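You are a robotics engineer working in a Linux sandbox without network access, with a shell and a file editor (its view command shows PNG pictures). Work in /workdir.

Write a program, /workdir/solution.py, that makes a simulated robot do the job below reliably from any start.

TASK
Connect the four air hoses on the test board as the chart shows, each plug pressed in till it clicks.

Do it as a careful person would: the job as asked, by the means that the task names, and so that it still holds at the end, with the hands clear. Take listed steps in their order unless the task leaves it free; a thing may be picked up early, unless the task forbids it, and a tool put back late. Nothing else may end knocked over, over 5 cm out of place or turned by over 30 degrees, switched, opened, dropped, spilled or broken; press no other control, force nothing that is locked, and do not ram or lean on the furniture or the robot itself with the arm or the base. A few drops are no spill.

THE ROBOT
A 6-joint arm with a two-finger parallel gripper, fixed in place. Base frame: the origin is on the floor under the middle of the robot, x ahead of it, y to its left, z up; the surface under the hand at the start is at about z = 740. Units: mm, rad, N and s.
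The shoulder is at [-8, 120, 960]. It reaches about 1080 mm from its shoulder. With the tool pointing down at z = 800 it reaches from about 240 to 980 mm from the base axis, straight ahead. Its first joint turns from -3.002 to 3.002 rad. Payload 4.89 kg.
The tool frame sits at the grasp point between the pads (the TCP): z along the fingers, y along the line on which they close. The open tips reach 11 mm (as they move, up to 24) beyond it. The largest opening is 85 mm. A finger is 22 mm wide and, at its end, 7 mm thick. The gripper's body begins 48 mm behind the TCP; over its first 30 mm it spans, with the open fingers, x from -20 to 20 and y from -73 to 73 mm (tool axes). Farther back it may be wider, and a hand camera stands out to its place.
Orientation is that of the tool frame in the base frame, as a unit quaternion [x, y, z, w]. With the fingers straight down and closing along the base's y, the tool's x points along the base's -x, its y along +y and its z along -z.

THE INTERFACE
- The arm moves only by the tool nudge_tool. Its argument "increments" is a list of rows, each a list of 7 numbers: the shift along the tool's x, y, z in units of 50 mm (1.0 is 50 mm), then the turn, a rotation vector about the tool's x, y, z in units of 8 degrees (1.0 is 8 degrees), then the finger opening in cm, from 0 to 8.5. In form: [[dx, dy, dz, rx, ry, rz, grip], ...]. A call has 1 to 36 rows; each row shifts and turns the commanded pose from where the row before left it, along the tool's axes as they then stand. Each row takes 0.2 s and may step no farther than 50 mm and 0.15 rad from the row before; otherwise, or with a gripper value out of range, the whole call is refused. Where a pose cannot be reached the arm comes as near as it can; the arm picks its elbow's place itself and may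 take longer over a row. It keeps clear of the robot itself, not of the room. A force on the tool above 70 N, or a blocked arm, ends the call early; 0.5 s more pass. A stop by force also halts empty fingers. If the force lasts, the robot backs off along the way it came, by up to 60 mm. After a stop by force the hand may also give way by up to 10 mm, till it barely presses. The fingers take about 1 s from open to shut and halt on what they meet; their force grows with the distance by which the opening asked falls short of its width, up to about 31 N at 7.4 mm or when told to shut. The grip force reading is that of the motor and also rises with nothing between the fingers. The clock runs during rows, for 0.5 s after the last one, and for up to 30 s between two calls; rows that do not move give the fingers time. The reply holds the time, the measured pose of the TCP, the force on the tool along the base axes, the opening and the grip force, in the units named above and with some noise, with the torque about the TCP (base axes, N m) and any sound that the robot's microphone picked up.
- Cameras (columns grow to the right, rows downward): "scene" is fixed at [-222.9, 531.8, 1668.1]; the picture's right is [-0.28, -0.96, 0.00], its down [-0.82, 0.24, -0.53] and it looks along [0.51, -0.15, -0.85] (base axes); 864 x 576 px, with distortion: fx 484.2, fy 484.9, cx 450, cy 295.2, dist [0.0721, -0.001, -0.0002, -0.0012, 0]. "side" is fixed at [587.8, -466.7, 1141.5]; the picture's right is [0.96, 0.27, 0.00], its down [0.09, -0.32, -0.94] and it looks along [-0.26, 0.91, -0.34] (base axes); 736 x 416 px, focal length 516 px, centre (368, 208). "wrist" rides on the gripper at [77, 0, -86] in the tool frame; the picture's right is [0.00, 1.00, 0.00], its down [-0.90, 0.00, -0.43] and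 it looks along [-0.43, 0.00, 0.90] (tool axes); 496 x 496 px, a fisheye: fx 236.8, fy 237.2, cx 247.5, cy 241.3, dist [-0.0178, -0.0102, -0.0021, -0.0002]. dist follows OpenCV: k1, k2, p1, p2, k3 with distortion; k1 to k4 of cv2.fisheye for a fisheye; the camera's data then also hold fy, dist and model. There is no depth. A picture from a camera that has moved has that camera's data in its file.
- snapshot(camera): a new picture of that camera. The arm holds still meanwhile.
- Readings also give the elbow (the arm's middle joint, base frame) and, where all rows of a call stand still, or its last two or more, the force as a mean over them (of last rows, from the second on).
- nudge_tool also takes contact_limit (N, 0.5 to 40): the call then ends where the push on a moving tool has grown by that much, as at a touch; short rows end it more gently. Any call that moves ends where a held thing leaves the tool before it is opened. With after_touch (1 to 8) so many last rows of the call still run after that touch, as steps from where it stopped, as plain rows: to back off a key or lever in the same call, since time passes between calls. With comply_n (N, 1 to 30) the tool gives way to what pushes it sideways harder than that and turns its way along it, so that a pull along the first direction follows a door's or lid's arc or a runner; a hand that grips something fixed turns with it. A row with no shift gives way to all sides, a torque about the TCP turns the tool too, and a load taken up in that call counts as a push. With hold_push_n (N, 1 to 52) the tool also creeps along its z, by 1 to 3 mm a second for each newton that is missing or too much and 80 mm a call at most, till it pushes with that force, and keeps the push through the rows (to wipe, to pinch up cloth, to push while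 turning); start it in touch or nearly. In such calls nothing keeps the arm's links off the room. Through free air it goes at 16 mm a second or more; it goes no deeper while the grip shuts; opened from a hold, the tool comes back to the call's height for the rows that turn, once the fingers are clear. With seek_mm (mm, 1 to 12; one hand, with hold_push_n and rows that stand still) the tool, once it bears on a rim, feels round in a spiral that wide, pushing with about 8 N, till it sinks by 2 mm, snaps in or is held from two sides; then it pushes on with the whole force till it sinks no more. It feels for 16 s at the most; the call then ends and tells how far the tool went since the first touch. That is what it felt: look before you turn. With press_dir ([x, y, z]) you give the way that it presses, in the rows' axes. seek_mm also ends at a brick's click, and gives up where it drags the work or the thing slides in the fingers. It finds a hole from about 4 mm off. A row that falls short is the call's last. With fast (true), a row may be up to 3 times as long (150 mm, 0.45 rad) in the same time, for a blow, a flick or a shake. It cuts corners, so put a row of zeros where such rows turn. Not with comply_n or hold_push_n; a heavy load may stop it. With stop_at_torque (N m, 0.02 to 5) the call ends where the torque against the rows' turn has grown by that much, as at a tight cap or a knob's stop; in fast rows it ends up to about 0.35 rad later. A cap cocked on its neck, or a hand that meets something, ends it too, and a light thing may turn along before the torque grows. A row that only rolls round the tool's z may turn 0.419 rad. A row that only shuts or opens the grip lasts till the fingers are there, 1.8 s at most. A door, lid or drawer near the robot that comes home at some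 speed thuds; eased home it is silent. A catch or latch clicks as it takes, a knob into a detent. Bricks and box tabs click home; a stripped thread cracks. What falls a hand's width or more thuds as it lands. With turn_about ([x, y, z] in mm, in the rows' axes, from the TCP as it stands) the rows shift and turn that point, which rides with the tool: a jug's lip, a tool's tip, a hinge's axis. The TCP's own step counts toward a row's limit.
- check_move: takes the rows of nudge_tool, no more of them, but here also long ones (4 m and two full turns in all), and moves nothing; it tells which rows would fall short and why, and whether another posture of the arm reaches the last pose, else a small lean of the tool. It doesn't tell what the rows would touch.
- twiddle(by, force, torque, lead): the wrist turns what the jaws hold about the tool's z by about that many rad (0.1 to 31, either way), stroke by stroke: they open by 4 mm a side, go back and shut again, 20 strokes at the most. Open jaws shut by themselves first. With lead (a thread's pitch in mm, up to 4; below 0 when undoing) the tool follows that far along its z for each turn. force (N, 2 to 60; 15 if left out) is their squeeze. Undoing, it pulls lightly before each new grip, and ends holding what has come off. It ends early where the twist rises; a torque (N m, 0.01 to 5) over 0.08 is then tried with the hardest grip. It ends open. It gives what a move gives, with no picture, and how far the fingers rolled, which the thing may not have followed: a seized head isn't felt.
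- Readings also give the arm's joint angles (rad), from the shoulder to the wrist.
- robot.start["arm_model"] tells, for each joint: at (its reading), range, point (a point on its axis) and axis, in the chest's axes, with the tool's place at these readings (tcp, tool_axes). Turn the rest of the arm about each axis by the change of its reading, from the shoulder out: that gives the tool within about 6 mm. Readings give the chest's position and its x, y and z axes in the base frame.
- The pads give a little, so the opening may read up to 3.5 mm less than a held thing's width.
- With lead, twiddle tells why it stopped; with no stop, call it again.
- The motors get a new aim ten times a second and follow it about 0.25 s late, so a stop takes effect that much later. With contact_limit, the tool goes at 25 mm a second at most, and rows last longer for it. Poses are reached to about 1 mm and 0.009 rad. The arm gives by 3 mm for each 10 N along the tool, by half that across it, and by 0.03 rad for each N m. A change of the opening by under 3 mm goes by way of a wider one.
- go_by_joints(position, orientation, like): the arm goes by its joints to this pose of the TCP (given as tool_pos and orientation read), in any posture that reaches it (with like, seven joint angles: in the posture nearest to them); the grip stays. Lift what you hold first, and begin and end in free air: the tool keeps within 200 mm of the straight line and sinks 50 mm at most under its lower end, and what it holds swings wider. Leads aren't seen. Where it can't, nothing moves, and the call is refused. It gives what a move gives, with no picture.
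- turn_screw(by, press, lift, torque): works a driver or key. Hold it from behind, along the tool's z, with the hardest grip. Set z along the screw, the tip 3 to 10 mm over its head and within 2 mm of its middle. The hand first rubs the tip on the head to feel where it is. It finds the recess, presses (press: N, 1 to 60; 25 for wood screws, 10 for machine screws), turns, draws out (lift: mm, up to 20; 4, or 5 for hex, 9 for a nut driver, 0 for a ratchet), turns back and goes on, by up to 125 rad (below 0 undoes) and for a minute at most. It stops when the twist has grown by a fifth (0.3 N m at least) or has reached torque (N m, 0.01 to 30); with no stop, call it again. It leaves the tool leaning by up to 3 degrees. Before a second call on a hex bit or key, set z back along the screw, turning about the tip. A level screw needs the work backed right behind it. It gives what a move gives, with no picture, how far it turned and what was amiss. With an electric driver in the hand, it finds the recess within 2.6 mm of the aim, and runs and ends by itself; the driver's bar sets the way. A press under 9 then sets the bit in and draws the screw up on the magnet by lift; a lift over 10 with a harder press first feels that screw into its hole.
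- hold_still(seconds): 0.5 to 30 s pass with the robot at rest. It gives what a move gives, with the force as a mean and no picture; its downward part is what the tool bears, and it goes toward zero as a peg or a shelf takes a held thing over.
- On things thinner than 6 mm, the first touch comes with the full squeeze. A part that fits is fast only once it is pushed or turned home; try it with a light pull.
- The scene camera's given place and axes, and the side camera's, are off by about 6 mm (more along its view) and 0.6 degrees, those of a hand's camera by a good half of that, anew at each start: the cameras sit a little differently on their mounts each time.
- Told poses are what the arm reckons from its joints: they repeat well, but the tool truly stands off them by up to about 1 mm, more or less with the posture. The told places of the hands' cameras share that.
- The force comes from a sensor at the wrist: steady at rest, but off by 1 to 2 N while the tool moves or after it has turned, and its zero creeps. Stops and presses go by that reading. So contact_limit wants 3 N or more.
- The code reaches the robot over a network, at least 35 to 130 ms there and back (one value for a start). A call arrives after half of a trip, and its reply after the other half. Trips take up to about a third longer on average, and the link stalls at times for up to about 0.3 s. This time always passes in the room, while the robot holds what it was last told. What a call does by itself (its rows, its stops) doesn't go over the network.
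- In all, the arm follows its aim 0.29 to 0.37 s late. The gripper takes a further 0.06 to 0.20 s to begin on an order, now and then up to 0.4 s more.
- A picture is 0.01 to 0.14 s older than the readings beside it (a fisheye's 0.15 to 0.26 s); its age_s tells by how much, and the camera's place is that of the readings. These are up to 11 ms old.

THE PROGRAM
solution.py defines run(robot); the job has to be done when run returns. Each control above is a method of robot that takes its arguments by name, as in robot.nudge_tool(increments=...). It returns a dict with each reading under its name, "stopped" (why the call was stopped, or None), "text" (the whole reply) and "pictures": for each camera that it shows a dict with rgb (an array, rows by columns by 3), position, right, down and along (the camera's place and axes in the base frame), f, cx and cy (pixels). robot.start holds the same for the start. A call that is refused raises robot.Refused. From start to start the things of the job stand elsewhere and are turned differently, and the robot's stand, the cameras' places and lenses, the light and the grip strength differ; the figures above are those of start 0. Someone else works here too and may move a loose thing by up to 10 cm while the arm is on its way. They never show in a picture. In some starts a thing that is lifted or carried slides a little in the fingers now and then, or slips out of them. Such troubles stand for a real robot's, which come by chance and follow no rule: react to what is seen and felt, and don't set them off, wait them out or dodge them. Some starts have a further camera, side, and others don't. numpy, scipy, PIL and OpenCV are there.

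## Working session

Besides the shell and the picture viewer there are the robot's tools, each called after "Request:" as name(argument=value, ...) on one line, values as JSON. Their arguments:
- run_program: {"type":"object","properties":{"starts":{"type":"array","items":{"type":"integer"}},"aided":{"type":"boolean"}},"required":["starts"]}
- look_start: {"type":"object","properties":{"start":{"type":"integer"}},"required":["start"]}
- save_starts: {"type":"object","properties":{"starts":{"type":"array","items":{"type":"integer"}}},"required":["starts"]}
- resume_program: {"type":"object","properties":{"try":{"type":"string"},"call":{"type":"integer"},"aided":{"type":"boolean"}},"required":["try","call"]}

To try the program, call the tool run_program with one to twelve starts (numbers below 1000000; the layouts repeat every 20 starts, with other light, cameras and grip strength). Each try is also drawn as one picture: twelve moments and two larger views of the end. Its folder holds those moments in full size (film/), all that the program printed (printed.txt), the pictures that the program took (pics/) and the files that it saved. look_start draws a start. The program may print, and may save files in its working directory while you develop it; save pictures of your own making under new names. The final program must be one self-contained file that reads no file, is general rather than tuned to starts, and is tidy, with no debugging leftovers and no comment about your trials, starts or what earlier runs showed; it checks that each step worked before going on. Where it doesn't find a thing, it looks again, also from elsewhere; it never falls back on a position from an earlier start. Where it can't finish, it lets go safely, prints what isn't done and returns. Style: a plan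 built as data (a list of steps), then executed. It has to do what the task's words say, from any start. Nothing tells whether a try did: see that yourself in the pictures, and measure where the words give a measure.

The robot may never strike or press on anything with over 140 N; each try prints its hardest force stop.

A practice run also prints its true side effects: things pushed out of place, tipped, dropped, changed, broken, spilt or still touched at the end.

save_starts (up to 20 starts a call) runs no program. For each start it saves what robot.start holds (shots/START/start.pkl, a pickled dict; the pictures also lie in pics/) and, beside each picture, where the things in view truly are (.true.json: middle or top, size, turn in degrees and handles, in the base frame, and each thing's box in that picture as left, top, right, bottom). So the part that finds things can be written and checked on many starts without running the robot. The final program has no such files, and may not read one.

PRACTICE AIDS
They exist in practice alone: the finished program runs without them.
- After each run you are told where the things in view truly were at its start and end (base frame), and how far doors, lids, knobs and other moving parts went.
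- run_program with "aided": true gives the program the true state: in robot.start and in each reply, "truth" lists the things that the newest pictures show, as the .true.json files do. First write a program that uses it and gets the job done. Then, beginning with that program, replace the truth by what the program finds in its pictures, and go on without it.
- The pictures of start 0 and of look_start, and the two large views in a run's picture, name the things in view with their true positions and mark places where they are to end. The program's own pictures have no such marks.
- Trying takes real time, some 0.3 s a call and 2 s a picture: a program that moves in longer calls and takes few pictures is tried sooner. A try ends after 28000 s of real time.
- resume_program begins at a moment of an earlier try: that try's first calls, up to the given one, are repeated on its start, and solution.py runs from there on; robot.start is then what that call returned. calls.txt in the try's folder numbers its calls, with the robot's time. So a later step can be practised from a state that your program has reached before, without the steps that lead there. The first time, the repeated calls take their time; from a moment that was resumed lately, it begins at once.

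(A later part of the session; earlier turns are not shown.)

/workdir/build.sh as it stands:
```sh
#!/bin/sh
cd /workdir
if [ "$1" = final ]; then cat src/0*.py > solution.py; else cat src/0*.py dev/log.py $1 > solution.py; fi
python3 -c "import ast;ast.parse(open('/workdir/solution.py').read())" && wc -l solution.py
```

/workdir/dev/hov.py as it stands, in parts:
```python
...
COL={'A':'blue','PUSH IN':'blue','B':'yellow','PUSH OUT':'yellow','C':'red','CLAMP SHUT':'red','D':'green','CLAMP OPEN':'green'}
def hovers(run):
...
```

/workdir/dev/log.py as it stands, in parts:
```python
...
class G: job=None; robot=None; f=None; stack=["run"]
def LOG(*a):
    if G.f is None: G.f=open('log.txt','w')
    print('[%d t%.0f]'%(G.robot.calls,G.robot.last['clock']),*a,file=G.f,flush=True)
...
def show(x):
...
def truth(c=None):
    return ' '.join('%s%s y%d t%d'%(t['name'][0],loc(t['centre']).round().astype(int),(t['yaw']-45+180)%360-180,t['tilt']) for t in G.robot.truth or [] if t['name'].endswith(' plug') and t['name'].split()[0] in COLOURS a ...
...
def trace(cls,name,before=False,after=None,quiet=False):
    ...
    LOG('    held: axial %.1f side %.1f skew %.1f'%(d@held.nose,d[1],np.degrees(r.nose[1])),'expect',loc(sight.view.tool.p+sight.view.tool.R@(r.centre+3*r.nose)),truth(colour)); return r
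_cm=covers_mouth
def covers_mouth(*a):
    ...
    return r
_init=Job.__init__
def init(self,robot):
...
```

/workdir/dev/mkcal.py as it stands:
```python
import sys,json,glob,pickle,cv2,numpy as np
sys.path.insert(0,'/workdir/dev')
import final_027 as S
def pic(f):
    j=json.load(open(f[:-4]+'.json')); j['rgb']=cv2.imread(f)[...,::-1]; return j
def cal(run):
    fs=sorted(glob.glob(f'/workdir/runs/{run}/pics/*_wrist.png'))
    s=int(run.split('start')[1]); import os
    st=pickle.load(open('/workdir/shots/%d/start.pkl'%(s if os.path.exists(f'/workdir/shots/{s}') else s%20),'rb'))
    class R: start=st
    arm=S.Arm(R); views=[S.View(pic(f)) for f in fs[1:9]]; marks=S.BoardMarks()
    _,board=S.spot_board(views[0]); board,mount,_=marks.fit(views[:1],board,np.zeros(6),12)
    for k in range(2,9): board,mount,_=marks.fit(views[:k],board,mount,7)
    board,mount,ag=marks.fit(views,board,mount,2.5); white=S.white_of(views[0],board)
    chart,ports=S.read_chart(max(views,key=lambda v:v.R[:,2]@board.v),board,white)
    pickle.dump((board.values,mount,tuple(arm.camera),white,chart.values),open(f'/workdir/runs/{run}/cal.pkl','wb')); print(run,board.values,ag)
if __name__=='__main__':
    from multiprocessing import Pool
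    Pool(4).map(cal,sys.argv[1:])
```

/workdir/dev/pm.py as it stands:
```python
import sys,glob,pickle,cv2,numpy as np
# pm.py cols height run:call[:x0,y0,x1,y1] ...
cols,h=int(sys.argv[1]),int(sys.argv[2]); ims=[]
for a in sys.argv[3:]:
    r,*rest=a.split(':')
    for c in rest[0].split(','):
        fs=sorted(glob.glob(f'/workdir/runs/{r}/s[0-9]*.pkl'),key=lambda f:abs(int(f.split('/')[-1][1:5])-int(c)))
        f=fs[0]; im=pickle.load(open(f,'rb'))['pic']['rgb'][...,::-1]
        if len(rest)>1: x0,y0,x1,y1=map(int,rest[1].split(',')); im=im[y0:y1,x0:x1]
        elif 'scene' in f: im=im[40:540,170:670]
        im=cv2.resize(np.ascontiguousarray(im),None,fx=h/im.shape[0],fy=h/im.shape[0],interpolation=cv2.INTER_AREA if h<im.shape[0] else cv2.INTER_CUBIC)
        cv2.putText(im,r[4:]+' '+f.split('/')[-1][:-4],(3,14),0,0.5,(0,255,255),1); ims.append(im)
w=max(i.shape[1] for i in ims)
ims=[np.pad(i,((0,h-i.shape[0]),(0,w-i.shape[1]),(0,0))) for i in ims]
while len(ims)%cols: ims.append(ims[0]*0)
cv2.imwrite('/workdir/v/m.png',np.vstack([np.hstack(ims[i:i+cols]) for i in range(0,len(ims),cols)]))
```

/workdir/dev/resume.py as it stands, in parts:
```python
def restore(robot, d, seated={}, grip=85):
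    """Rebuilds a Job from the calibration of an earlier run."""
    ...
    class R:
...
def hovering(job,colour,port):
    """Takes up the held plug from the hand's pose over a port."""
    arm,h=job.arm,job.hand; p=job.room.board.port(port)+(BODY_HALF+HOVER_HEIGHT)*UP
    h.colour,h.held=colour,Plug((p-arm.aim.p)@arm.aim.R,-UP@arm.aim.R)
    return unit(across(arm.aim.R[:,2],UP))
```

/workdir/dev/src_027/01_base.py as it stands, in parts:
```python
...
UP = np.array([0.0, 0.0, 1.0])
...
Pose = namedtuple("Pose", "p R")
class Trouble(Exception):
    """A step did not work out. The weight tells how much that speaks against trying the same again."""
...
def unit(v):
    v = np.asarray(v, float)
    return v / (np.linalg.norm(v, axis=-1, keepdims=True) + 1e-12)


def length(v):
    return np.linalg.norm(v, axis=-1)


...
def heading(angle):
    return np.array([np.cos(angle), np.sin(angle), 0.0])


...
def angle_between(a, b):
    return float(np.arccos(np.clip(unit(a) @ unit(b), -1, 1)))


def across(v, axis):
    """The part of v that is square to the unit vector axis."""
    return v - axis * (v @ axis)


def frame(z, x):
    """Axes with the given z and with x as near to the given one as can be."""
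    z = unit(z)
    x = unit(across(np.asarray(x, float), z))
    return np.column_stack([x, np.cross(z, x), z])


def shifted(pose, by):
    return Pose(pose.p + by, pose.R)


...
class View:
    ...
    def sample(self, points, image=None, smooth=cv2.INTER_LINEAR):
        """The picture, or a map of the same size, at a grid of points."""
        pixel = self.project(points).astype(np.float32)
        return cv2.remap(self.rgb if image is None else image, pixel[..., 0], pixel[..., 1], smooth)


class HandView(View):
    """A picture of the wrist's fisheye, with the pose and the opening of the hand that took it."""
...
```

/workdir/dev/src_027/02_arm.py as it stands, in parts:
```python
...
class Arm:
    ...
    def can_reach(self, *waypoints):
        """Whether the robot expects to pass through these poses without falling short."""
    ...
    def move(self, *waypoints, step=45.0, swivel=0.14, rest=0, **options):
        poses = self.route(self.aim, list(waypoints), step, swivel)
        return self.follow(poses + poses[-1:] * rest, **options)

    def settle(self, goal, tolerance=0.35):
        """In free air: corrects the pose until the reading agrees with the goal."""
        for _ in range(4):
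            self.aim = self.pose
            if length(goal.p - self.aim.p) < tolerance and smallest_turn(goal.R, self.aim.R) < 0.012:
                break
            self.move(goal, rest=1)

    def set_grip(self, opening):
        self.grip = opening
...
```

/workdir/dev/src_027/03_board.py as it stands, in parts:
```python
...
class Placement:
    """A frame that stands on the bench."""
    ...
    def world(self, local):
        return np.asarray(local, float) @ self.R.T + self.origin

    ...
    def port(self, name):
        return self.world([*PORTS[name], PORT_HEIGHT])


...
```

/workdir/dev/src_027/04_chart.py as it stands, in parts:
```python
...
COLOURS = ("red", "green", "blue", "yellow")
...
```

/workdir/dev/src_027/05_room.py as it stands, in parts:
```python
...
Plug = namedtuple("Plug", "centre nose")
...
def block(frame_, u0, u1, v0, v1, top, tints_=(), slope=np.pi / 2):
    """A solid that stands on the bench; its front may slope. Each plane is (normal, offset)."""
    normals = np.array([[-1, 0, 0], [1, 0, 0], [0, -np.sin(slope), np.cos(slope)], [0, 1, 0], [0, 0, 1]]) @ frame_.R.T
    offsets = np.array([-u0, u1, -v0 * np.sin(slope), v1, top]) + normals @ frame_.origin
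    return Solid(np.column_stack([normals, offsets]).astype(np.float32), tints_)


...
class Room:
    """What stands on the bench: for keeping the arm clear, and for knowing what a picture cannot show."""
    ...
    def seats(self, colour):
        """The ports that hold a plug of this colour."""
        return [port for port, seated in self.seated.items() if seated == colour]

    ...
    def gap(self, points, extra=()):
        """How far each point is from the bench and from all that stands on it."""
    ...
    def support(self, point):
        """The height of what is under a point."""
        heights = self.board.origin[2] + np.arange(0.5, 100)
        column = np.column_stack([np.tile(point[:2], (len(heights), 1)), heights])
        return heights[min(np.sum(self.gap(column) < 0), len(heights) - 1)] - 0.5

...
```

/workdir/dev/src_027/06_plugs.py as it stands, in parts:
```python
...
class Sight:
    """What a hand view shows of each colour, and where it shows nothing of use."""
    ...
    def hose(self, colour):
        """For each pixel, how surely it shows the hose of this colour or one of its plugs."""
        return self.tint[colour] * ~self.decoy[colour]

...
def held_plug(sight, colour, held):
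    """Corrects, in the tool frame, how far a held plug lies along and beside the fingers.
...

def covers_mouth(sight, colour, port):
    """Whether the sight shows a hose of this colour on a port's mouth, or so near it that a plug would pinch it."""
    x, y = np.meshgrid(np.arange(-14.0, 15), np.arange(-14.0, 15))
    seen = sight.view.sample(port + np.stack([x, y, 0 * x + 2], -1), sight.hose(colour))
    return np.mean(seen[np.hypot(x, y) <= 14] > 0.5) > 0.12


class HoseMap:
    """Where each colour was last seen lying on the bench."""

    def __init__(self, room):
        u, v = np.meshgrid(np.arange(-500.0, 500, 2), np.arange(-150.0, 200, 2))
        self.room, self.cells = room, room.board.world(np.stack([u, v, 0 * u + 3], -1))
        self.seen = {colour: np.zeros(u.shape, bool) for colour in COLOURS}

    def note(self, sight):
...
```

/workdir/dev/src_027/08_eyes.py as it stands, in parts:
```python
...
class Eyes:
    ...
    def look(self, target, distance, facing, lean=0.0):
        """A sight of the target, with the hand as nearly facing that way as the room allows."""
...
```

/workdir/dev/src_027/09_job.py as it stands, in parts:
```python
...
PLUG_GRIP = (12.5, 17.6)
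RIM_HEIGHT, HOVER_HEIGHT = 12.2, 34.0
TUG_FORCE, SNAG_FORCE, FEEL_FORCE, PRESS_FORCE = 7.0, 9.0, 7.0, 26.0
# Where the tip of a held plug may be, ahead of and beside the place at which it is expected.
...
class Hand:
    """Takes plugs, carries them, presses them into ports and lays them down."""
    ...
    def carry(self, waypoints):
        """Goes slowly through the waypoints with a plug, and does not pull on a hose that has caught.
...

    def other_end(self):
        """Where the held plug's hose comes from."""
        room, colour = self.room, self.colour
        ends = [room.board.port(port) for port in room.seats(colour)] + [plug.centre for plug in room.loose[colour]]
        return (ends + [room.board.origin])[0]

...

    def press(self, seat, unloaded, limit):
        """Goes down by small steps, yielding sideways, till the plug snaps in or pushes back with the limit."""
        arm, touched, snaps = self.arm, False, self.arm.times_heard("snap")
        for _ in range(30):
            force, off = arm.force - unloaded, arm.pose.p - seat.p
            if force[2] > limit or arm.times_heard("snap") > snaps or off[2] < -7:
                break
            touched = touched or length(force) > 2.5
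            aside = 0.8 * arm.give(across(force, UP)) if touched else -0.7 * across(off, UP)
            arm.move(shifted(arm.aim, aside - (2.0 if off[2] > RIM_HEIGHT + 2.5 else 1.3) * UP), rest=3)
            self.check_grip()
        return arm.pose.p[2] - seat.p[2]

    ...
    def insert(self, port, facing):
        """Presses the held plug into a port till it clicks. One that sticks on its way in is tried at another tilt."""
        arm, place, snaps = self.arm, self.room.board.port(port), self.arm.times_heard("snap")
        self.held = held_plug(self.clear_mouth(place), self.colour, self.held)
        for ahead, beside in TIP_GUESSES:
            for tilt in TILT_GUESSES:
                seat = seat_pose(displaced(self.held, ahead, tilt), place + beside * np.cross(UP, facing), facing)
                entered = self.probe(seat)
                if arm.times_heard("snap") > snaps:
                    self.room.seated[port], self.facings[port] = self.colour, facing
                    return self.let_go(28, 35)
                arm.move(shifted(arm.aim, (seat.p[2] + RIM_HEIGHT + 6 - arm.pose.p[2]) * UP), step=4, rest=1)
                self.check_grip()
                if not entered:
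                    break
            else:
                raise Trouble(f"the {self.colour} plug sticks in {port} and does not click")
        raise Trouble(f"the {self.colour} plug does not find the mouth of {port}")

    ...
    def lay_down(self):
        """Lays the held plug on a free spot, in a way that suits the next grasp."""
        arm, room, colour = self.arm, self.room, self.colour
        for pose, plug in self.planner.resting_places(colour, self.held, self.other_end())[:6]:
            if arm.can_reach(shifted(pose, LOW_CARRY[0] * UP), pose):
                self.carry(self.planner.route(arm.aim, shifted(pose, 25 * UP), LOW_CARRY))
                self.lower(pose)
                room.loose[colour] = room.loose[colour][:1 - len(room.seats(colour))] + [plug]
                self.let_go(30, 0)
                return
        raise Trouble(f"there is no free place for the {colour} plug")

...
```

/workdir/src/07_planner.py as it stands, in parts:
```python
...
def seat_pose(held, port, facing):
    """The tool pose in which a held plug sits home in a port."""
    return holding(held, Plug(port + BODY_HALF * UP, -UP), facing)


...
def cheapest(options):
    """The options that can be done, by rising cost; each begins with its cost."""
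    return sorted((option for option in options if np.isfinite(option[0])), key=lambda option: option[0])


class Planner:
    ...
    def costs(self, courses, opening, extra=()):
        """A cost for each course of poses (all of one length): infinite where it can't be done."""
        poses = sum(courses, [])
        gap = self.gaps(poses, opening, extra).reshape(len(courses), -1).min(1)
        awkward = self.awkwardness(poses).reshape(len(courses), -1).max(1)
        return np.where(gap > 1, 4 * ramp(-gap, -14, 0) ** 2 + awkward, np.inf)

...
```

```bash
cd /workdir && cat dev/ed.py && python3 - <<'E'
import re
def sub(p,old,new):
    s=open(p).read(); assert s.count(old)==1,(p,old,s.count(old)); open(p,'w').write(s.replace(old,new))
def between(p,a,b,new):
    s=open(p).read(); i=s.index(a); j=s.index(b,i); open(p,'w').write(s[:i]+new+s[j:])
between('src/06_plugs.py','def covers_mouth','class HoseMap','''def hose_at_mouth(sights, colour, port):
    """Points, one for each mm2, so near a port's mouth that a plug would pinch a hose, where all sights show one."""
    x, y = np.meshgrid(np.arange(-15.0, 16), np.arange(-15.0, 16))
    points = port + np.stack([x, y, 0 * x + 2], -1)
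    seen = np.min([sight.view.sample(points, sight.hose(colour)) for sight in sights], 0)
    return points[(seen > 0.4) & (np.hypot(x, y) <= 15)]


''')
import subprocess
f=subprocess.check_output('grep -l "def clear_mouth" src/*.py',shell=True).decode().strip(); print(f)
between(f,'    def other_end(self):','    def press(self','''    def source(self, colour):
        """Where a hose comes from: between those of its plugs that are not held."""
        room = self.room
        ends = [room.board.port(port) for port in room.seats(colour)] + [plug.centre for plug in room.loose[colour]]
        return np.mean(ends[:1 if colour == self.colour else 2] or [room.board.origin], 0)

    def drop_slack(self, place):
        """Lets slack of the held hose that lies on the port drop beside the block. Gives the last sight."""
        room, hover, trail = self.room, self.arm.aim, unit(across(self.source(self.colour) - place, UP))
        sight, detours = self.eyes.sight(), []
        for side in [60 * room.board.R @ heading(angle) for angle in np.arange(8) * np.pi / 4]:
            course = [shifted(hover, by) for by in (60 * UP, side + 60 * UP, side - 10 * UP, -10 * UP, 0 * UP)]
            if room.gap(np.linspace(place, place + side, 7) + 25 * UP).min() > 20:
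                cost = (room.support(place + 0.7 * side) - room.board.origin[2]) / 50 + abs(unit(side) @ trail)
                detours.append((cost + self.planner.costs([course], 16)[0], course))
        for _, course in cheapest(detours)[:4]:
            if len(hose_at_mouth([sight], self.colour, place)) > 2 * HOSE_AREA and self.arm.can_reach(*course):
                self.carry(course)
                sight = self.eyes.sight()
        return sight

    def hose_on_port(self, place, facing, sight):
        """(colour, points) of the hose that lies most in the way. One up in the air shifts as the camera moves."""
        def most():
            return max(((colour, hose_at_mouth(sights, colour, place)) for colour in COLOURS), key=lambda f: len(f[1]))

        hover, sights = self.arm.aim, [sight]
        poses = [shifted(hover, side * np.cross(UP, facing) + 25 * UP) for side in (25, -25)]
        for _, pose in cheapest(zip(self.planner.costs([[pose] for pose in poses], 16), poses)):
            if len(most()[1]) > HOSE_AREA and self.arm.can_reach(pose):
                self.carry([pose])
                sights.append(self.eyes.sight())
        if sights[1:]:
            self.carry([hover])
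        return most()

    def sweeps(self, place, facing, colour, points):
        """(cost, direction, course) for the ways in which the held plug's nose can push a hose off a port."""
        low = shifted(seat_pose(self.held, place, facing), SWEEP_HEIGHT * UP)
        home, found = unit(across(self.source(colour) - place, UP)), []
        for way in [heading(angle) for angle in np.arange(16) * np.pi / 8]:
            along, beside, _ = ((points - place) @ frame(UP, way)).T
            met = along[np.abs(beside) < 3]
            if len(met) > 4 and self.room.support(place + (met.min() - 9) * way) > place[2] - 2:
                course = [shifted(low, reach * way + rise * UP)
                          for reach, rise in ((met.min() - 7, 20), (met.min() - 7, 0), (32, 0), (32, 25))]
                found.append((np.ptp(met) / 8 - way @ home + self.planner.costs([course], 16)[0], way, course))
        return cheapest(found)

    def clear_mouth(self, place, facing):
        """With the plug over a port: gets hoses off its mouth, and sees how the plug lies between the fingers."""
        hover, sight, swept = self.arm.aim, self.drop_slack(place), []
        self.held = held_plug(sight, self.colour, self.held)
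        for _ in range(3):
            colour, points = self.hose_on_port(place, facing, sight)
            sweeps = self.sweeps(place, facing, colour, points) if len(points) > HOSE_AREA else []
            for _, way, course in sweeps:
                if all(angle_between(way, old) > 0.7 for old in swept) and self.arm.can_reach(*course):
                    break
            else:
                return
            for part in (course[:2], course[2:3], [course[3], hover]):
                self.carry(part)
            sight = self.eyes.sight()
            self.held = held_plug(sight, self.colour, self.held)
            swept.append(way)

''')
sub(f,"        self.held = held_plug(self.clear_mouth(place), self.colour, self.held)\n","        self.clear_mouth(place, facing)\n")
sub(f,"self.other_end())","self.source(colour))")
sub(f,"RIM_HEIGHT, HOVER_HEIGHT = 12.2, 34.0\n","RIM_HEIGHT, SWEEP_HEIGHT, HOVER_HEIGHT = 12.2, 14.6, 34.0\n# So many mm2 of colour at a port's mouth are taken for a hose.\nHOSE_AREA = 24\n")
between('dev/log.py','_cm=covers_mouth','_init=Job','''trace(Hand,'drop_slack',quiet=True); trace(Hand,'clear_mouth',quiet=True)
_hop=Hand.hose_on_port
def hop(self,place,facing,sight):
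    first={c[0]:len(hose_at_mouth([sight],c,place)) for c in COLOURS}; G.stack.append('mouth')
    try: r=_hop(self,place,facing,sight)
    finally: G.stack.pop()
    if max(first.values())>10: LOG('    ! mouth',first,'->',r[0],len(r[1]),(r[1].mean(0)-place)@self.room.board.R if len(r[1]) else '')
    return r
Hand.hose_on_port=hop
_sw=Hand.sweeps
def sw(self,place,*a):
    r=_sw(self,place,*a); LOG('    ! sweeps',[('%.1f'%c,show(w)) for c,w,_ in r]); return r
Hand.sweeps=sw
''')
E
cat > dev/e15.py <<'E'
def run(robot):
    job=restore(robot,'027_start51',{'B':'yellow','PUSH OUT':'yellow','CLAMP OPEN':'green','D':'green'},0); b=job.room.board
    facing=hovering(job,'red','C'); job.room.loose['red']=[Plug(b.world([-260,0,7]),-b.u)]
    job.hand.insert('C',facing)
    G.stack.append('after')
    job.eyes.look(b.port('C'),220,b.v,0.3); job.eyes.look(b.port('C'),220,-b.u,0.6); G.robot.snapshot(camera='wrist'); LOG(truth())
E
./build.sh "dev/resume.py dev/e15.py"; awk 'length>120{print FILENAME":"FNR}' src/*.py
```

```text
def sub(f,a,b):
    import glob
    f=glob.glob('/workdir/src/0%s*'%f)[0] if str(f).isdigit() else '/workdir/'+f
    s=open(f).read(); assert s.count(a)==1,(f,a,s.count(a))
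    open(f,'w').write(s.replace(a,b))
def between(f,a,b,new):
    import glob
    f=glob.glob('/workdir/src/0%s*'%f)[0] if str(f).isdigit() else '/workdir/'+f
    s=open(f).read(); assert s.count(a)==1,(f,a,s.count(a)); i=s.index(a); j=s.index(b,i+1) if b else len(s)
    open(f,'w').write(s[:i]+new+s[j:])
src/09_job.py
1958 solution.py
```

Request:
resume_program(try="027_start51", call=321, aided=true)

```text
start 51: the program ran to its end; ended at 798 s after 48 calls; force stops 0; side effects: none; picture: runs/030_start51/film.png
truly, at the start (base frame, mm): blue air hose middle [853.0, 134.0, 743.0]; blue plug middle [746.0, 72.0, 747.0], turned -46.0 degrees; blue plug middle [788.0, 29.0, 747.0], turned -46.0 degrees; yellow air hose middle [360.0, 582.0, 744.0]; yellow plug middle [248.0, 542.0, 747.0], turned -64.0 degrees; yellow plug middle [274.0, 488.0, 747.0], turned -64.0 degrees; red air hose middle [261.0, 605.0, 743.0]; red plug middle [139.0, 617.0, 747.0], turned -82.0 degrees; red plug middle [147.0, 558.0, 747.0], turned -82.0 degrees; green air hose middle [789.0, 265.0, 743.0]; green plug middle [671.0, 228.0, 747.0], turned -58.0 degrees; green plug middle [702.0, 177.0, 747.0], turned -58.0 degrees
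truly, at the end (base frame, mm): blue air hose middle [853.0, 134.0, 743.0]; blue plug middle [746.0, 72.0, 747.0], turned -46.0 degrees; blue plug middle [788.0, 29.0, 747.0], turned -46.0 degrees; yellow air hose middle [534.0, 518.0, 819.0]; yellow plug middle [482.0, 610.0, 803.0], turned 152.0 degrees; yellow plug middle [481.0, 410.0, 804.0], turned 0.0 degrees; red air hose middle [445.0, 467.0, 799.0]; red plug middle [276.0, 494.0, 747.0], turned -103.0 degrees; red plug middle [523.0, 368.0, 803.0], turned 39.0 degrees; green air hose middle [586.0, 391.0, 811.0]; green plug middle [566.0, 326.0, 803.0], turned -116.0 degrees; green plug middle [656.0, 436.0, 804.0], turned 171.0 degrees; hose chart middle [738.0, 701.0, 873.0], turned -47.0 degrees
```

Request:
resume_program(try="027_start51", call=454, aided=true)

```text
start 51: the program crashed; ended at 992 s after 10 calls; force stops 2, the hardest at 80 N; side effects: al board is still touched; picture: runs/031_start51/film.png
truly, at the start (base frame, mm): blue air hose middle [853.0, 134.0, 743.0]; blue plug middle [746.0, 72.0, 747.0], turned -46.0 degrees; blue plug middle [788.0, 29.0, 747.0], turned -46.0 degrees; yellow air hose middle [360.0, 582.0, 744.0]; yellow plug middle [248.0, 542.0, 747.0], turned -64.0 degrees; yellow plug middle [274.0, 488.0, 747.0], turned -64.0 degrees; red air hose middle [261.0, 605.0, 743.0]; red plug middle [139.0, 617.0, 747.0], turned -82.0 degrees; red plug middle [147.0, 558.0, 747.0], turned -82.0 degrees; green air hose middle [789.0, 265.0, 743.0]; green plug middle [671.0, 228.0, 747.0], turned -58.0 degrees; green plug middle [702.0, 177.0, 747.0], turned -58.0 degrees
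truly, at the end (base frame, mm): blue air hose middle [853.0, 134.0, 743.0]; blue plug middle [746.0, 72.0, 747.0], turned -46.0 degrees; blue plug middle [788.0, 29.0, 747.0], turned -46.0 degrees; yellow air hose middle [534.0, 517.0, 821.0]; yellow plug middle [482.0, 610.0, 803.0], turned 152.0 degrees; yellow plug middle [481.0, 410.0, 804.0], turned 0.0 degrees; red air hose middle [323.0, 620.0, 745.0]; red plug middle [260.0, 515.0, 747.0], turned -28.0 degrees; red plug middle [242.0, 674.0, 748.0], turned -167.0 degrees; green air hose middle [573.0, 387.0, 827.0]; green plug middle [566.0, 325.0, 803.0], turned -116.0 degrees; green plug middle [655.0, 436.0, 804.0], turned 171.0 degrees; hose chart middle [738.0, 701.0, 873.0], turned -47.0 degrees
Traceback (most recent call last):
  File "solution.py", line 1956, in run
    job.hand.insert('C',facing)
    ~~~~~~~~~~~~~~~^^^^^^^^^^^^
  File "solution.py", line 1883, in g
    r=f(self,*a,**k)
  File "solution.py", line 1554, in insert
    entered = self.probe(seat)
  File "solution.py", line 1883, in g
    r=f(self,*a,**k)
  File "solution.py", line 1540, in probe
    height = self.press(seat, unloaded, FEEL_FORCE)
  File "solution.py", line 1883, in g
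    r=f(self,*a,**k)
  File "solution.py", line 1531, in press
    self.check_grip()
    ~~~~~~~~~~~~~~~^^
  File "solution.py", line 1374, in check_grip
    raise Trouble(f"the {self.colour} plug has slipped out of the fingers", 0.4)
<run_path>.Trouble: the red plug has slipped out of the fingers
```

```bash
cd /workdir && cat runs/030_start51/log.txt | cut -c1-330; echo; cat runs/031_start51/log.txt | cut -c1-400; ls runs/031_start51 runs/030_start51; python3 dev/pm.py 4 400 031_start51:2,8 030_start51:2,5,8,14,17,20,45,47 
```

```text
[2 t724]     held: axial -3.8 side -0.9 skew 0.6 expect [ 30.1   0.9 100.9] r[-233  -85    6] y-151 t87 r[30  1 99] y-6 t3
[4 t728]      carry -> None F [-0.   0.7 -0.6] open 16.0
[7 t732]      carry -> None F [-0.4 -1.3  0.8] open 16.0
[9 t736]      carry -> None F [ 0.5  0.4 -1.6] open 16.0
[9 t736]     ! mouth {'r': 0, 'g': 189, 'b': 0, 'y': 0} -> green 55 [-1.5 -6.7  2. ]
[9 t736]     ! sweeps [('-0.7', '67°'), ('-0.4', '90°'), ('-0.2', '45°'), ('0.1', '112°'), ('0.1', '22°'), ('0.7', '135°'), ('1.1', '-67°'), ('1.1', '-44°'), ('1.2', '-89°'), ('1.3', '-112°'), ('1.5', '-134°'), ('1.5', '-157°')]
[11 t738]     carry -> None F [0.9 0.6 0.7] open 16.0
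[12 t741]     carry -> None F [-1.1 -0.4 -0.9] open 16.0
[13 t745]     carry -> None F [1.3 0.  0.4] open 16.0
[14 t745]     held: axial 0.0 side -0.0 skew 0.4 expect [ 30.3   1.3 101.3] r[-234  -86    7] y-149 t87 r[ 30   1 100] y-6 t3
[16 t748]      carry -> None F [-0.1 -0.3 -0.6] open 16.0
[18 t752]      carry -> None F [ 0.4 -0.2  0. ] open 16.0
[18 t752]     ! mouth {'r': 0, 'g': 48, 'b': 0, 'y': 0} -> red 0 
[35 t776]     press -> 4.7  15.9:-0/1 13.8:-0/1 13.1:-0/1 12.1:-0/1 10.6:1/1 10.1:2/1 9.2:3/1 7.1:4/0 6.4:4/1 5.9:6/0 5.7:7/0 4.7:11/1 | off [ 0.  -0.3] open 16.0
[38 t780]     ! press  snap [45.5 -0.8 83.1] F [-0.1  0.2  9.9] 16.0
[38 t780]     press -> 0.9  4.3:13/1 1.9:10/1 0.9:10/1 | off [ 0.  -0.1] open 16.0
[48 t797] b[397 -51   6] y-91 t90 b[457 -52   6] y-91 t90 y[-171  142   62] y107 t1 y[-30   0  63] y-45 t1 r[-234  -86    6] y-148 t87 r[30  0 62] y-6 t1 g[90  1 62] y-161 t1 g[ 75 142  63] y126 t1

[2 t983]     held: axial -0.3 side 0.0 skew 1.0 expect [30.2  0.  97.4] r[-260  -82    6] y-73 t90 r[-386   17    7] y148 t86
[3 t986]     ! probe   [ 42.  -40.3  75.9] F [  0.9 -10.   35.9] 0.0
[4 t987]     ! probe stopped in row 2: the force on the tool   [ 41.  -40.4  76. ] F [-5.4 -3.4  5.5] 0.0
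[5 t988]     ! probe   [ 41.3 -40.2  75.8] F [-6.1 -9.6 42.3] 0.0
[6 t989]     ! probe stopped in row 2: the force on the tool   [ 40.1 -41.5  75.6] F [-5.9 -5.4  6.1] 0.0
[8 t992]     press TROUBLE the red plug has slipped out of the fingers
[10 t992]    truth b[397 -51   6] y-91 t90 b[457 -52   6] y-91 t90 y[-171  142   62] y107 t1 y[-30   0  63] y-45 t1 r[-260  -82    6] y-73 t90 r[-386   17    7] y148 t86 g[90  0 62] y-161 t1 g[ 75 141  63] y126 t1
runs/030_start51:
calls.txt
film
film.png
log.txt
pics
printed.txt
s0002_wrist_drop_slack.pkl
s0005_wrist_mouth.pkl
s0008_wrist_mouth.pkl
s0014_wrist_clear_mouth.pkl
s0017_wrist_mouth.pkl
s0044_wrist_after.pkl
s0047_wrist_after.pkl
s0048_wrist_after.pkl
solution.py

runs/031_start51:
calls.txt
film
film.png
log.txt
pics
printed.txt
s0002_wrist_drop_slack.pkl
s0009_wrist_trouble.pkl
s0010_scene_trouble.pkl
solution.py
```

View /workdir/v/m.png

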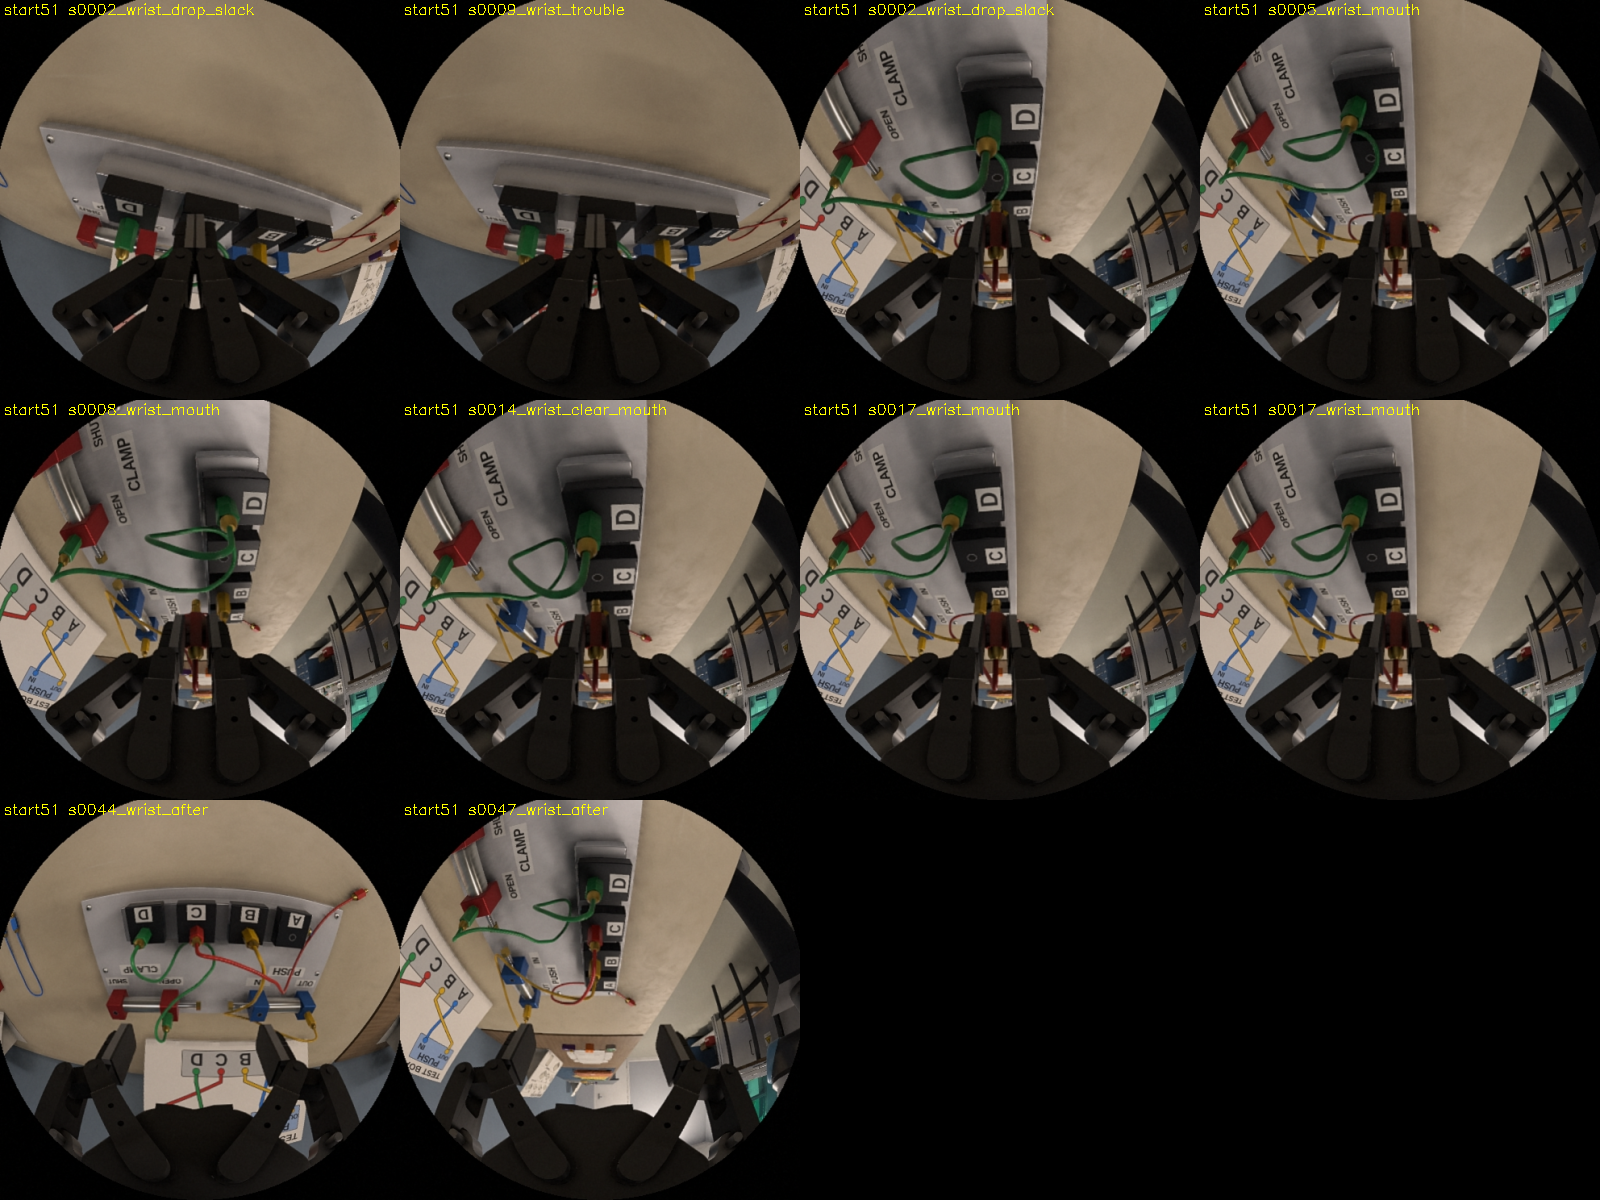

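```bash
cd /workdir && python3 - <<'E'
import sys; sys.path.insert(0,'dev')
from ed import *
sub(2,"""                break
            self.move(goal, rest=1)
""","""                break
            if not self.move(goal, rest=1):
                raise Trouble("the hand was stopped where there should be free air")
""")
sub('dev/resume.py',"    h.colour,h.held=","    assert 13<arm.opening<18 and length(p-arm.aim.p)<30,('not hovering',arm.opening,p-arm.aim.p)\n    h.colour,h.held=")
E
cat > dev/e15.py <<'E'
def run(robot):
    S={'B':'yellow','PUSH OUT':'yellow','CLAMP OPEN':'green','D':'green'}; t=robot.start['clock']
    name,seated,colour,port=('025_start31',S,'red','C') if t>700 else ('027_start62',{'B':'yellow','PUSH OUT':'yellow','D':'green'},'green','CLAMP OPEN')
    job=restore(robot,name,seated,0); b=job.room.board
    facing=hovering(job,colour,port); job.room.loose['red']=[Plug(b.world([-260,0,7]),-b.u)]
    job.hand.insert(port,facing)
    G.stack.append('after')
    job.eyes.look(b.port(port),220,b.v,0.3); G.robot.snapshot(camera='wrist'); LOG(truth())
E
./build.sh "dev/resume.py dev/e15.py"; grep -n "settle" src/*.py
```

```text
1962 solution.py
src/02_arm.py:142:    def settle(self, goal, tolerance=0.35):
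src/09_job.py:53:            arm.settle(shifted(pose, 16 * UP))
src/09_job.py:188:        arm.settle(shifted(seat, (RIM_HEIGHT + 6) * UP))
src/09_job.py:226:                arm.settle(backed(pose, 30))
```

Request:
resume_program(try="025_start31", call=331, aided=true)

```text
start 31: the program ran to its end; ended at 845 s after 55 calls; force stops 0; side effects: none; picture: runs/032_start31/film.png
truly, at the start (base frame, mm): blue air hose middle [853.0, 134.0, 743.0]; blue plug middle [746.0, 72.0, 747.0], turned -46.0 degrees; blue plug middle [788.0, 29.0, 747.0], turned -46.0 degrees; yellow air hose middle [360.0, 582.0, 744.0]; yellow plug middle [248.0, 542.0, 747.0], turned -64.0 degrees; yellow plug middle [274.0, 488.0, 747.0], turned -64.0 degrees; red air hose middle [261.0, 605.0, 743.0]; red plug middle [139.0, 617.0, 747.0], turned -82.0 degrees; red plug middle [147.0, 558.0, 747.0], turned -82.0 degrees; green air hose middle [789.0, 265.0, 743.0]; green plug middle [671.0, 228.0, 747.0], turned -58.0 degrees; green plug middle [702.0, 177.0, 747.0], turned -58.0 degrees
truly, at the end (base frame, mm): blue air hose middle [853.0, 134.0, 743.0]; blue plug middle [746.0, 72.0, 747.0], turned -46.0 degrees; blue plug middle [788.0, 29.0, 747.0], turned -46.0 degrees; yellow air hose middle [535.0, 517.0, 820.0]; yellow plug middle [482.0, 610.0, 803.0], turned 149.0 degrees; yellow plug middle [481.0, 410.0, 803.0], turned -2.0 degrees; red air hose middle [450.0, 472.0, 797.0]; red plug middle [287.0, 528.0, 748.0], turned -120.0 degrees; red plug middle [523.0, 368.0, 804.0], turned 53.0 degrees; green air hose middle [584.0, 391.0, 811.0]; green plug middle [566.0, 325.0, 803.0], turned -105.0 degrees; green plug middle [655.0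, 436.0, 803.0], turned 171.0 degrees; hose chart middle [738.0, 701.0, 873.0], turned -47.0 degrees
```

Request:
resume_program(try="027_start62", call=222, aided=true)

```text
start 62: the program ran to its end; ended at 503 s after 36 calls; force stops 0; side effects: none; picture: runs/033_start62/film.png
truly, at the start (base frame, mm): blue air hose middle [652.0, 72.0, 743.0]; blue plug middle [544.0, 13.0, 747.0], turned -47.0 degrees; blue plug middle [584.0, -31.0, 747.0], turned -47.0 degrees; yellow air hose middle [217.0, 479.0, 743.0]; yellow plug middle [173.0, 392.0, 747.0], turned -41.0 degrees; yellow plug middle [219.0, 353.0, 747.0], turned -41.0 degrees; red air hose middle [212.0, 652.0, 743.0]; red plug middle [97.0, 607.0, 747.0], turned -54.0 degrees; red plug middle [132.0, 558.0, 747.0], turned -54.0 degrees; green air hose middle [566.0, 181.0, 743.0]; green plug middle [469.0, 102.0, 747.0], turned -35.0 degrees; green plug middle [519.0, 68.0, 747.0], turned -35.0 degrees; coil carton middle [-49.0, 841.0, 755.0], turned -50.0 degrees; seal tin middle [-124.0, 781.0, 750.0], turned -35.0 degrees; marked housing middle [11.0, 916.0, 756.0], turned 39.0 degrees
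truly, at the end (base frame, mm): blue air hose middle [652.0, 72.0, 743.0]; blue plug middle [544.0, 13.0, 747.0], turned -47.0 degrees; blue plug middle [584.0, -31.0, 747.0], turned -47.0 degrees; yellow air hose middle [412.0, 477.0, 838.0]; yellow plug middle [376.0, 574.0, 803.0], turned -170.0 degrees; yellow plug middle [375.0, 375.0, 803.0], turned 65.0 degrees; red air hose middle [212.0, 652.0, 743.0]; red plug middle [97.0, 607.0, 747.0], turned -54.0 degrees; red plug middle [132.0, 558.0, 747.0], turned -54.0 degrees; green air hose middle [501.0, 384.0, 812.0]; green plug middle [460.0, 290.0, 804.0], turned 178.0 degrees; green plug middle [550.0, 401.0, 804.0], turned 129.0 degrees; hose chart middle [678.0, 584.0, 873.0], turned -54.0 degrees
```

```bash
cd /workdir && for d in runs/032_* runs/033_*; do echo $d; cut -c1-260 $d/log.txt; ls $d | grep pkl | tr '\n' ' '; done
```

```text
runs/032_start31
[2 t759]     held: axial -1.0 side 0.3 skew -0.6 expect [30.  -0.2 98. ] r[-249  -55    8] y-167 t85 r[32  0 97] y6 t5
[4 t763]      carry -> None F [-0.1 -0.1 -0.2] open 15.5
[7 t767]      carry -> None F [-0.2  0.4 -0.3] open 15.5
[9 t771]      carry -> None F [ 0.  -0.1 -0.2] open 15.5
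[9 t771]     ! mouth {'r': 0, 'g': 176, 'b': 0, 'y': 0} -> green 35 [-0.3 -4.   2. ]
[9 t771]     ! sweeps [('-0.3', '67°'), ('-0.2', '89°'), ('0.2', '112°'), ('0.2', '44°'), ('0.4', '0°'), ('0.6', '22°'), ('0.6', '134°'), ('1.1', '-22°'), ('1.2', '-45°'), ('1.2', '-67°'), ('1.2', '157°'), ('1.4', '-90°'), ('1.5', '179°'), ('1.6', '-112°'), ('
[11 t774]     carry -> None F [ 0.3 -0.7  0. ] open 15.5
[12 t777]     carry -> None F [-0.4  0.2 -0.3] open 15.5
[13 t780]     carry -> None F [ 0.   0.3 -0.1] open 15.5
[14 t780]     held: axial 0.1 side 0.3 skew 0.0 expect [30.  -0.6 97.6] r[-250  -54    8] y-165 t85 r[32  0 97] y7 t5
[16 t785]      carry -> None F [ 0.9  0.1 -0.1] open 15.5
[18 t788]      carry -> None F [-1.  -0.5 -0.3] open 15.5
[18 t788]     ! mouth {'r': 0, 'g': 65, 'b': 0, 'y': 0} -> red 0 
[26 t800]     press -> 13.2  16.2:0/0 14.2:1/1 13.2:0/1 13.2:2/2 13.2:8/3 | off [0.5 0.2] open 15.5
[43 t825]     press -> 6.3  15.6:1/1 13.7:1/1 12.7:1/1 11.3:2/3 10.8:4/0 9.7:5/0 9.0:6/1 7.2:5/1 6.7:6/1 6.3:8/1 | off [ 0.2 -0.9] open 15.5
[46 t830]     press -> 4.9  5.5:11/1 5.2:12/1 4.9:14/2 | off [ 0.2 -1.2] open 15.5
[48 t833]     ! press  snap [45.3 -1.3 82.9] F [-1.3  0.4  9.8] 15.5
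[48 t833]     press -> 1.4  2.7:12/2 1.4:11/0 | off [ 0.2 -1.2] open 15.5
[55 t844] b[397 -52   7] y-91 t90 b[457 -53   7] y-91 t90 y[-170  142   63] y104 t1 y[-29   0  63] y-47 t1 r[-250  -54    8] y-165 t85 r[30  0 64] y8 t1 g[91  0 63] y-150 t1 g[ 76 141  63] y126 t0
s0002_wrist_drop_slack.pkl s0005_wrist_mouth.pkl s0008_wrist_mouth.pkl s0014_wrist_clear_mouth.pkl s0017_wrist_mouth.pkl s0054_wrist_after.pkl s0055_wrist_after.pkl runs/033_start62
[5 t450]      carry -> None F [-0.2 -0.3 -0.6] open 15.9
[9 t463]      carry -> None F [ 0.6 -0.1 -0.4] open 15.9
[10 t463]     held: axial -0.2 side 0.2 skew -0.0 expect [ 75.3 141.6  97.6] g[89 -2 63] y133 t1 g[ 75 141  95] y85 t1
[25 t484]     press -> 6.7  15.8:0/0 13.6:0/0 12.5:0/1 12.2:2/3 11.5:3/3 10.2:4/1 8.1:4/1 7.6:4/1 7.1:6/1 6.7:8/1 | off [ 0.7 -0.7] open 15.9
[29 t491]     ! press  snap [ 91.8 149.2  82.3] F [-0.5 -1.2 10.9] 15.9
[29 t491]     press -> 2.1  6.3:10/1 5.7:12/1 3.4:12/1 2.1:11/2 | off [ 0.6 -0.9] open 15.9
[36 t502] b[ 345 -137    6] y-92 t90 b[ 405 -140    6] y-92 t90 y[-170  141   62] y145 t1 y[-30  -1  62] y20 t1 r[-391  -33    6] y-99 t90 r[-331  -43    6] y-99 t90 g[90 -1 63] y133 t1 g[ 75 141  63] y84 t1
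s0002_wrist_drop_slack.pkl s0006_wrist_drop_slack.pkl s0010_wrist_drop_slack.pkl s0035_wrist_after.pkl s0036_wrist_after.pkl 
```

```bash
cd /workdir && cat > dev/hov5.py <<'E'
from hov import *
def load(run,cal,calls):
    c=pickle.load(open(f'/workdir/runs/{cal}/cal.pkl','rb')); board=S.Placement(*c[0]); room=S.Room(board,S.Placement(*c[4]),None); out=[]
    for k in calls:
        d=pickle.load(open(glob.glob(f'/workdir/runs/{run}/s{k:04d}_*')[0],'rb')); room.seated=d['seated']
        out.append(S.Sight(S.HandView(d['pic'],d['p'],d['opening'],S.Pose(*c[2]),c[1]),c[3],room))
    return out,board
for run,cal in (('030_start51','027_start51'),('032_start31','025_start31')):
    for calls in ((2,),(2,5),(2,5,8),(14,),(14,17)):
        ss,b=load(run,cal,calls); x,y=np.meshgrid(np.arange(-15.,16),np.arange(-15.,16))
        print(run,calls,[int(np.sum((np.min([s.view.sample(b.port('C')+np.stack([x,y,0*x+h],-1),s.hose('green')) for s in ss],0)>0.4)&(np.hypot(x,y)<=15))) for h in range(0,30,2)])
E
cd dev; python3 hov5.py
```

```text
030_start51 (2,) [173, 189, 205, 218, 214, 204, 194, 170, 148, 135, 127, 124, 120, 110, 93]
030_start51 (2, 5) [77, 93, 117, 139, 148, 148, 151, 141, 126, 114, 105, 94, 86, 73, 60]
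030_start51 (2, 5, 8) [39, 55, 82, 110, 130, 137, 144, 129, 114, 102, 90, 78, 70, 60, 50]
030_start51 (14,) [46, 48, 49, 45, 34, 22, 10, 2, 0, 0, 0, 0, 0, 0, 0]
030_start51 (14, 17) [0, 0, 0, 0, 0, 0, 0, 0, 0, 0, 0, 0, 0, 0, 0]
032_start31 (2,) [149, 176, 202, 238, 266, 272, 255, 220, 199, 176, 154, 136, 122, 109, 85]
032_start31 (2, 5) [62, 76, 91, 114, 143, 160, 153, 130, 114, 97, 89, 82, 70, 60, 45]
032_start31 (2, 5, 8) [30, 35, 46, 66, 90, 113, 112, 100, 93, 90, 85, 72, 58, 50, 43]
032_start31 (14,) [50, 65, 81, 92, 99, 99, 89, 76, 59, 46, 31, 14, 5, 0, 0]
032_start31 (14, 17) [0, 0, 0, 0, 0, 0, 0, 0, 0, 0, 0, 0, 1, 0, 0]
```

```bash
cd /workdir && cat > dev/hov6.py <<'E'
from hov import *
def one(h):
    s,room=sight(h); port=room.board.port(h[2]); x,y=np.meshgrid(np.arange(-15.,16),np.arange(-15.,16)); r=np.hypot(x,y)<=15
    A={c:[np.sum(s.view.sample(port+np.stack([x,y,0*x+z],-1),s.hose(c))[r]>0.4) for z in (2,6,10,14)] for c in S.COLOURS}
    c=COL[h[2]]; return A[c],np.max([v for k,v in A.items() if k!=c],0)
from multiprocessing import Pool
H=pickle.load(open('/workdir/dev/hovers.pkl','rb')); R=np.array(Pool(4).map(one,H)); R=np.maximum.accumulate(R,2)
for t in (24,40,48): print(t,'own',(R[:,0]>t).sum(0),'other',(R[:,1]>t).sum(0),'of',len(R))
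E
cd dev; python3 hov6.py
```

```text
24 own [15 23 36 55] other [36 49 53 72] of 307
40 own [13 19 31 43] other [32 43 47 58] of 307
48 own [13 17 26 39] other [30 39 45 51] of 307
```

```bash
cd /workdir && python3 - <<'E'
import sys; sys.path.insert(0,'dev')
from ed import *
between(6,'def hose_at_mouth','class HoseMap','''def hose_at_mouth(sights, colour, port, height=2.0):
    """Where all the sights show a hose so near a port's mouth that a plug could pinch it: one point for each mm2."""
    x, y = np.meshgrid(np.arange(-15.0, 16), np.arange(-15.0, 16))
    points = port + np.stack([x, y, 0 * x + height], -1)
    seen = np.min([sight.view.sample(points, sight.hose(colour)) for sight in sights], 0)
    return points[(seen > 0.4) & (np.hypot(x, y) <= 15)]


''')
sub(9,"HOSE_AREA = 24","HOSE_AREA = 45")
sub(9,"> 2 * HOSE_AREA","> HOSE_AREA")
sub(9,"""            return max(((colour, hose_at_mouth(sights, colour, place)) for colour in COLOURS), key=lambda f: len(f[1]))
""","""            return max(((colour, hose_at_mouth(sights, colour, place, height))
                        for colour in COLOURS for height in (2.0, 6.0, 10.0)), key=lambda found: len(found[1]))
""")
sub(9,"One up in the air shifts as the camera moves.","One high in the air shifts as the camera moves.")
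sub('dev/log.py',"if max(first.values())>10:","if max(first.values())>10 or len(r[1])>10:")
E
./build.sh; awk 'length>120{print FILENAME":"FNR}' src/*.py; rm -rf dev/src_034; cp -r src dev/src_034
```

```text
1931 solution.py
```

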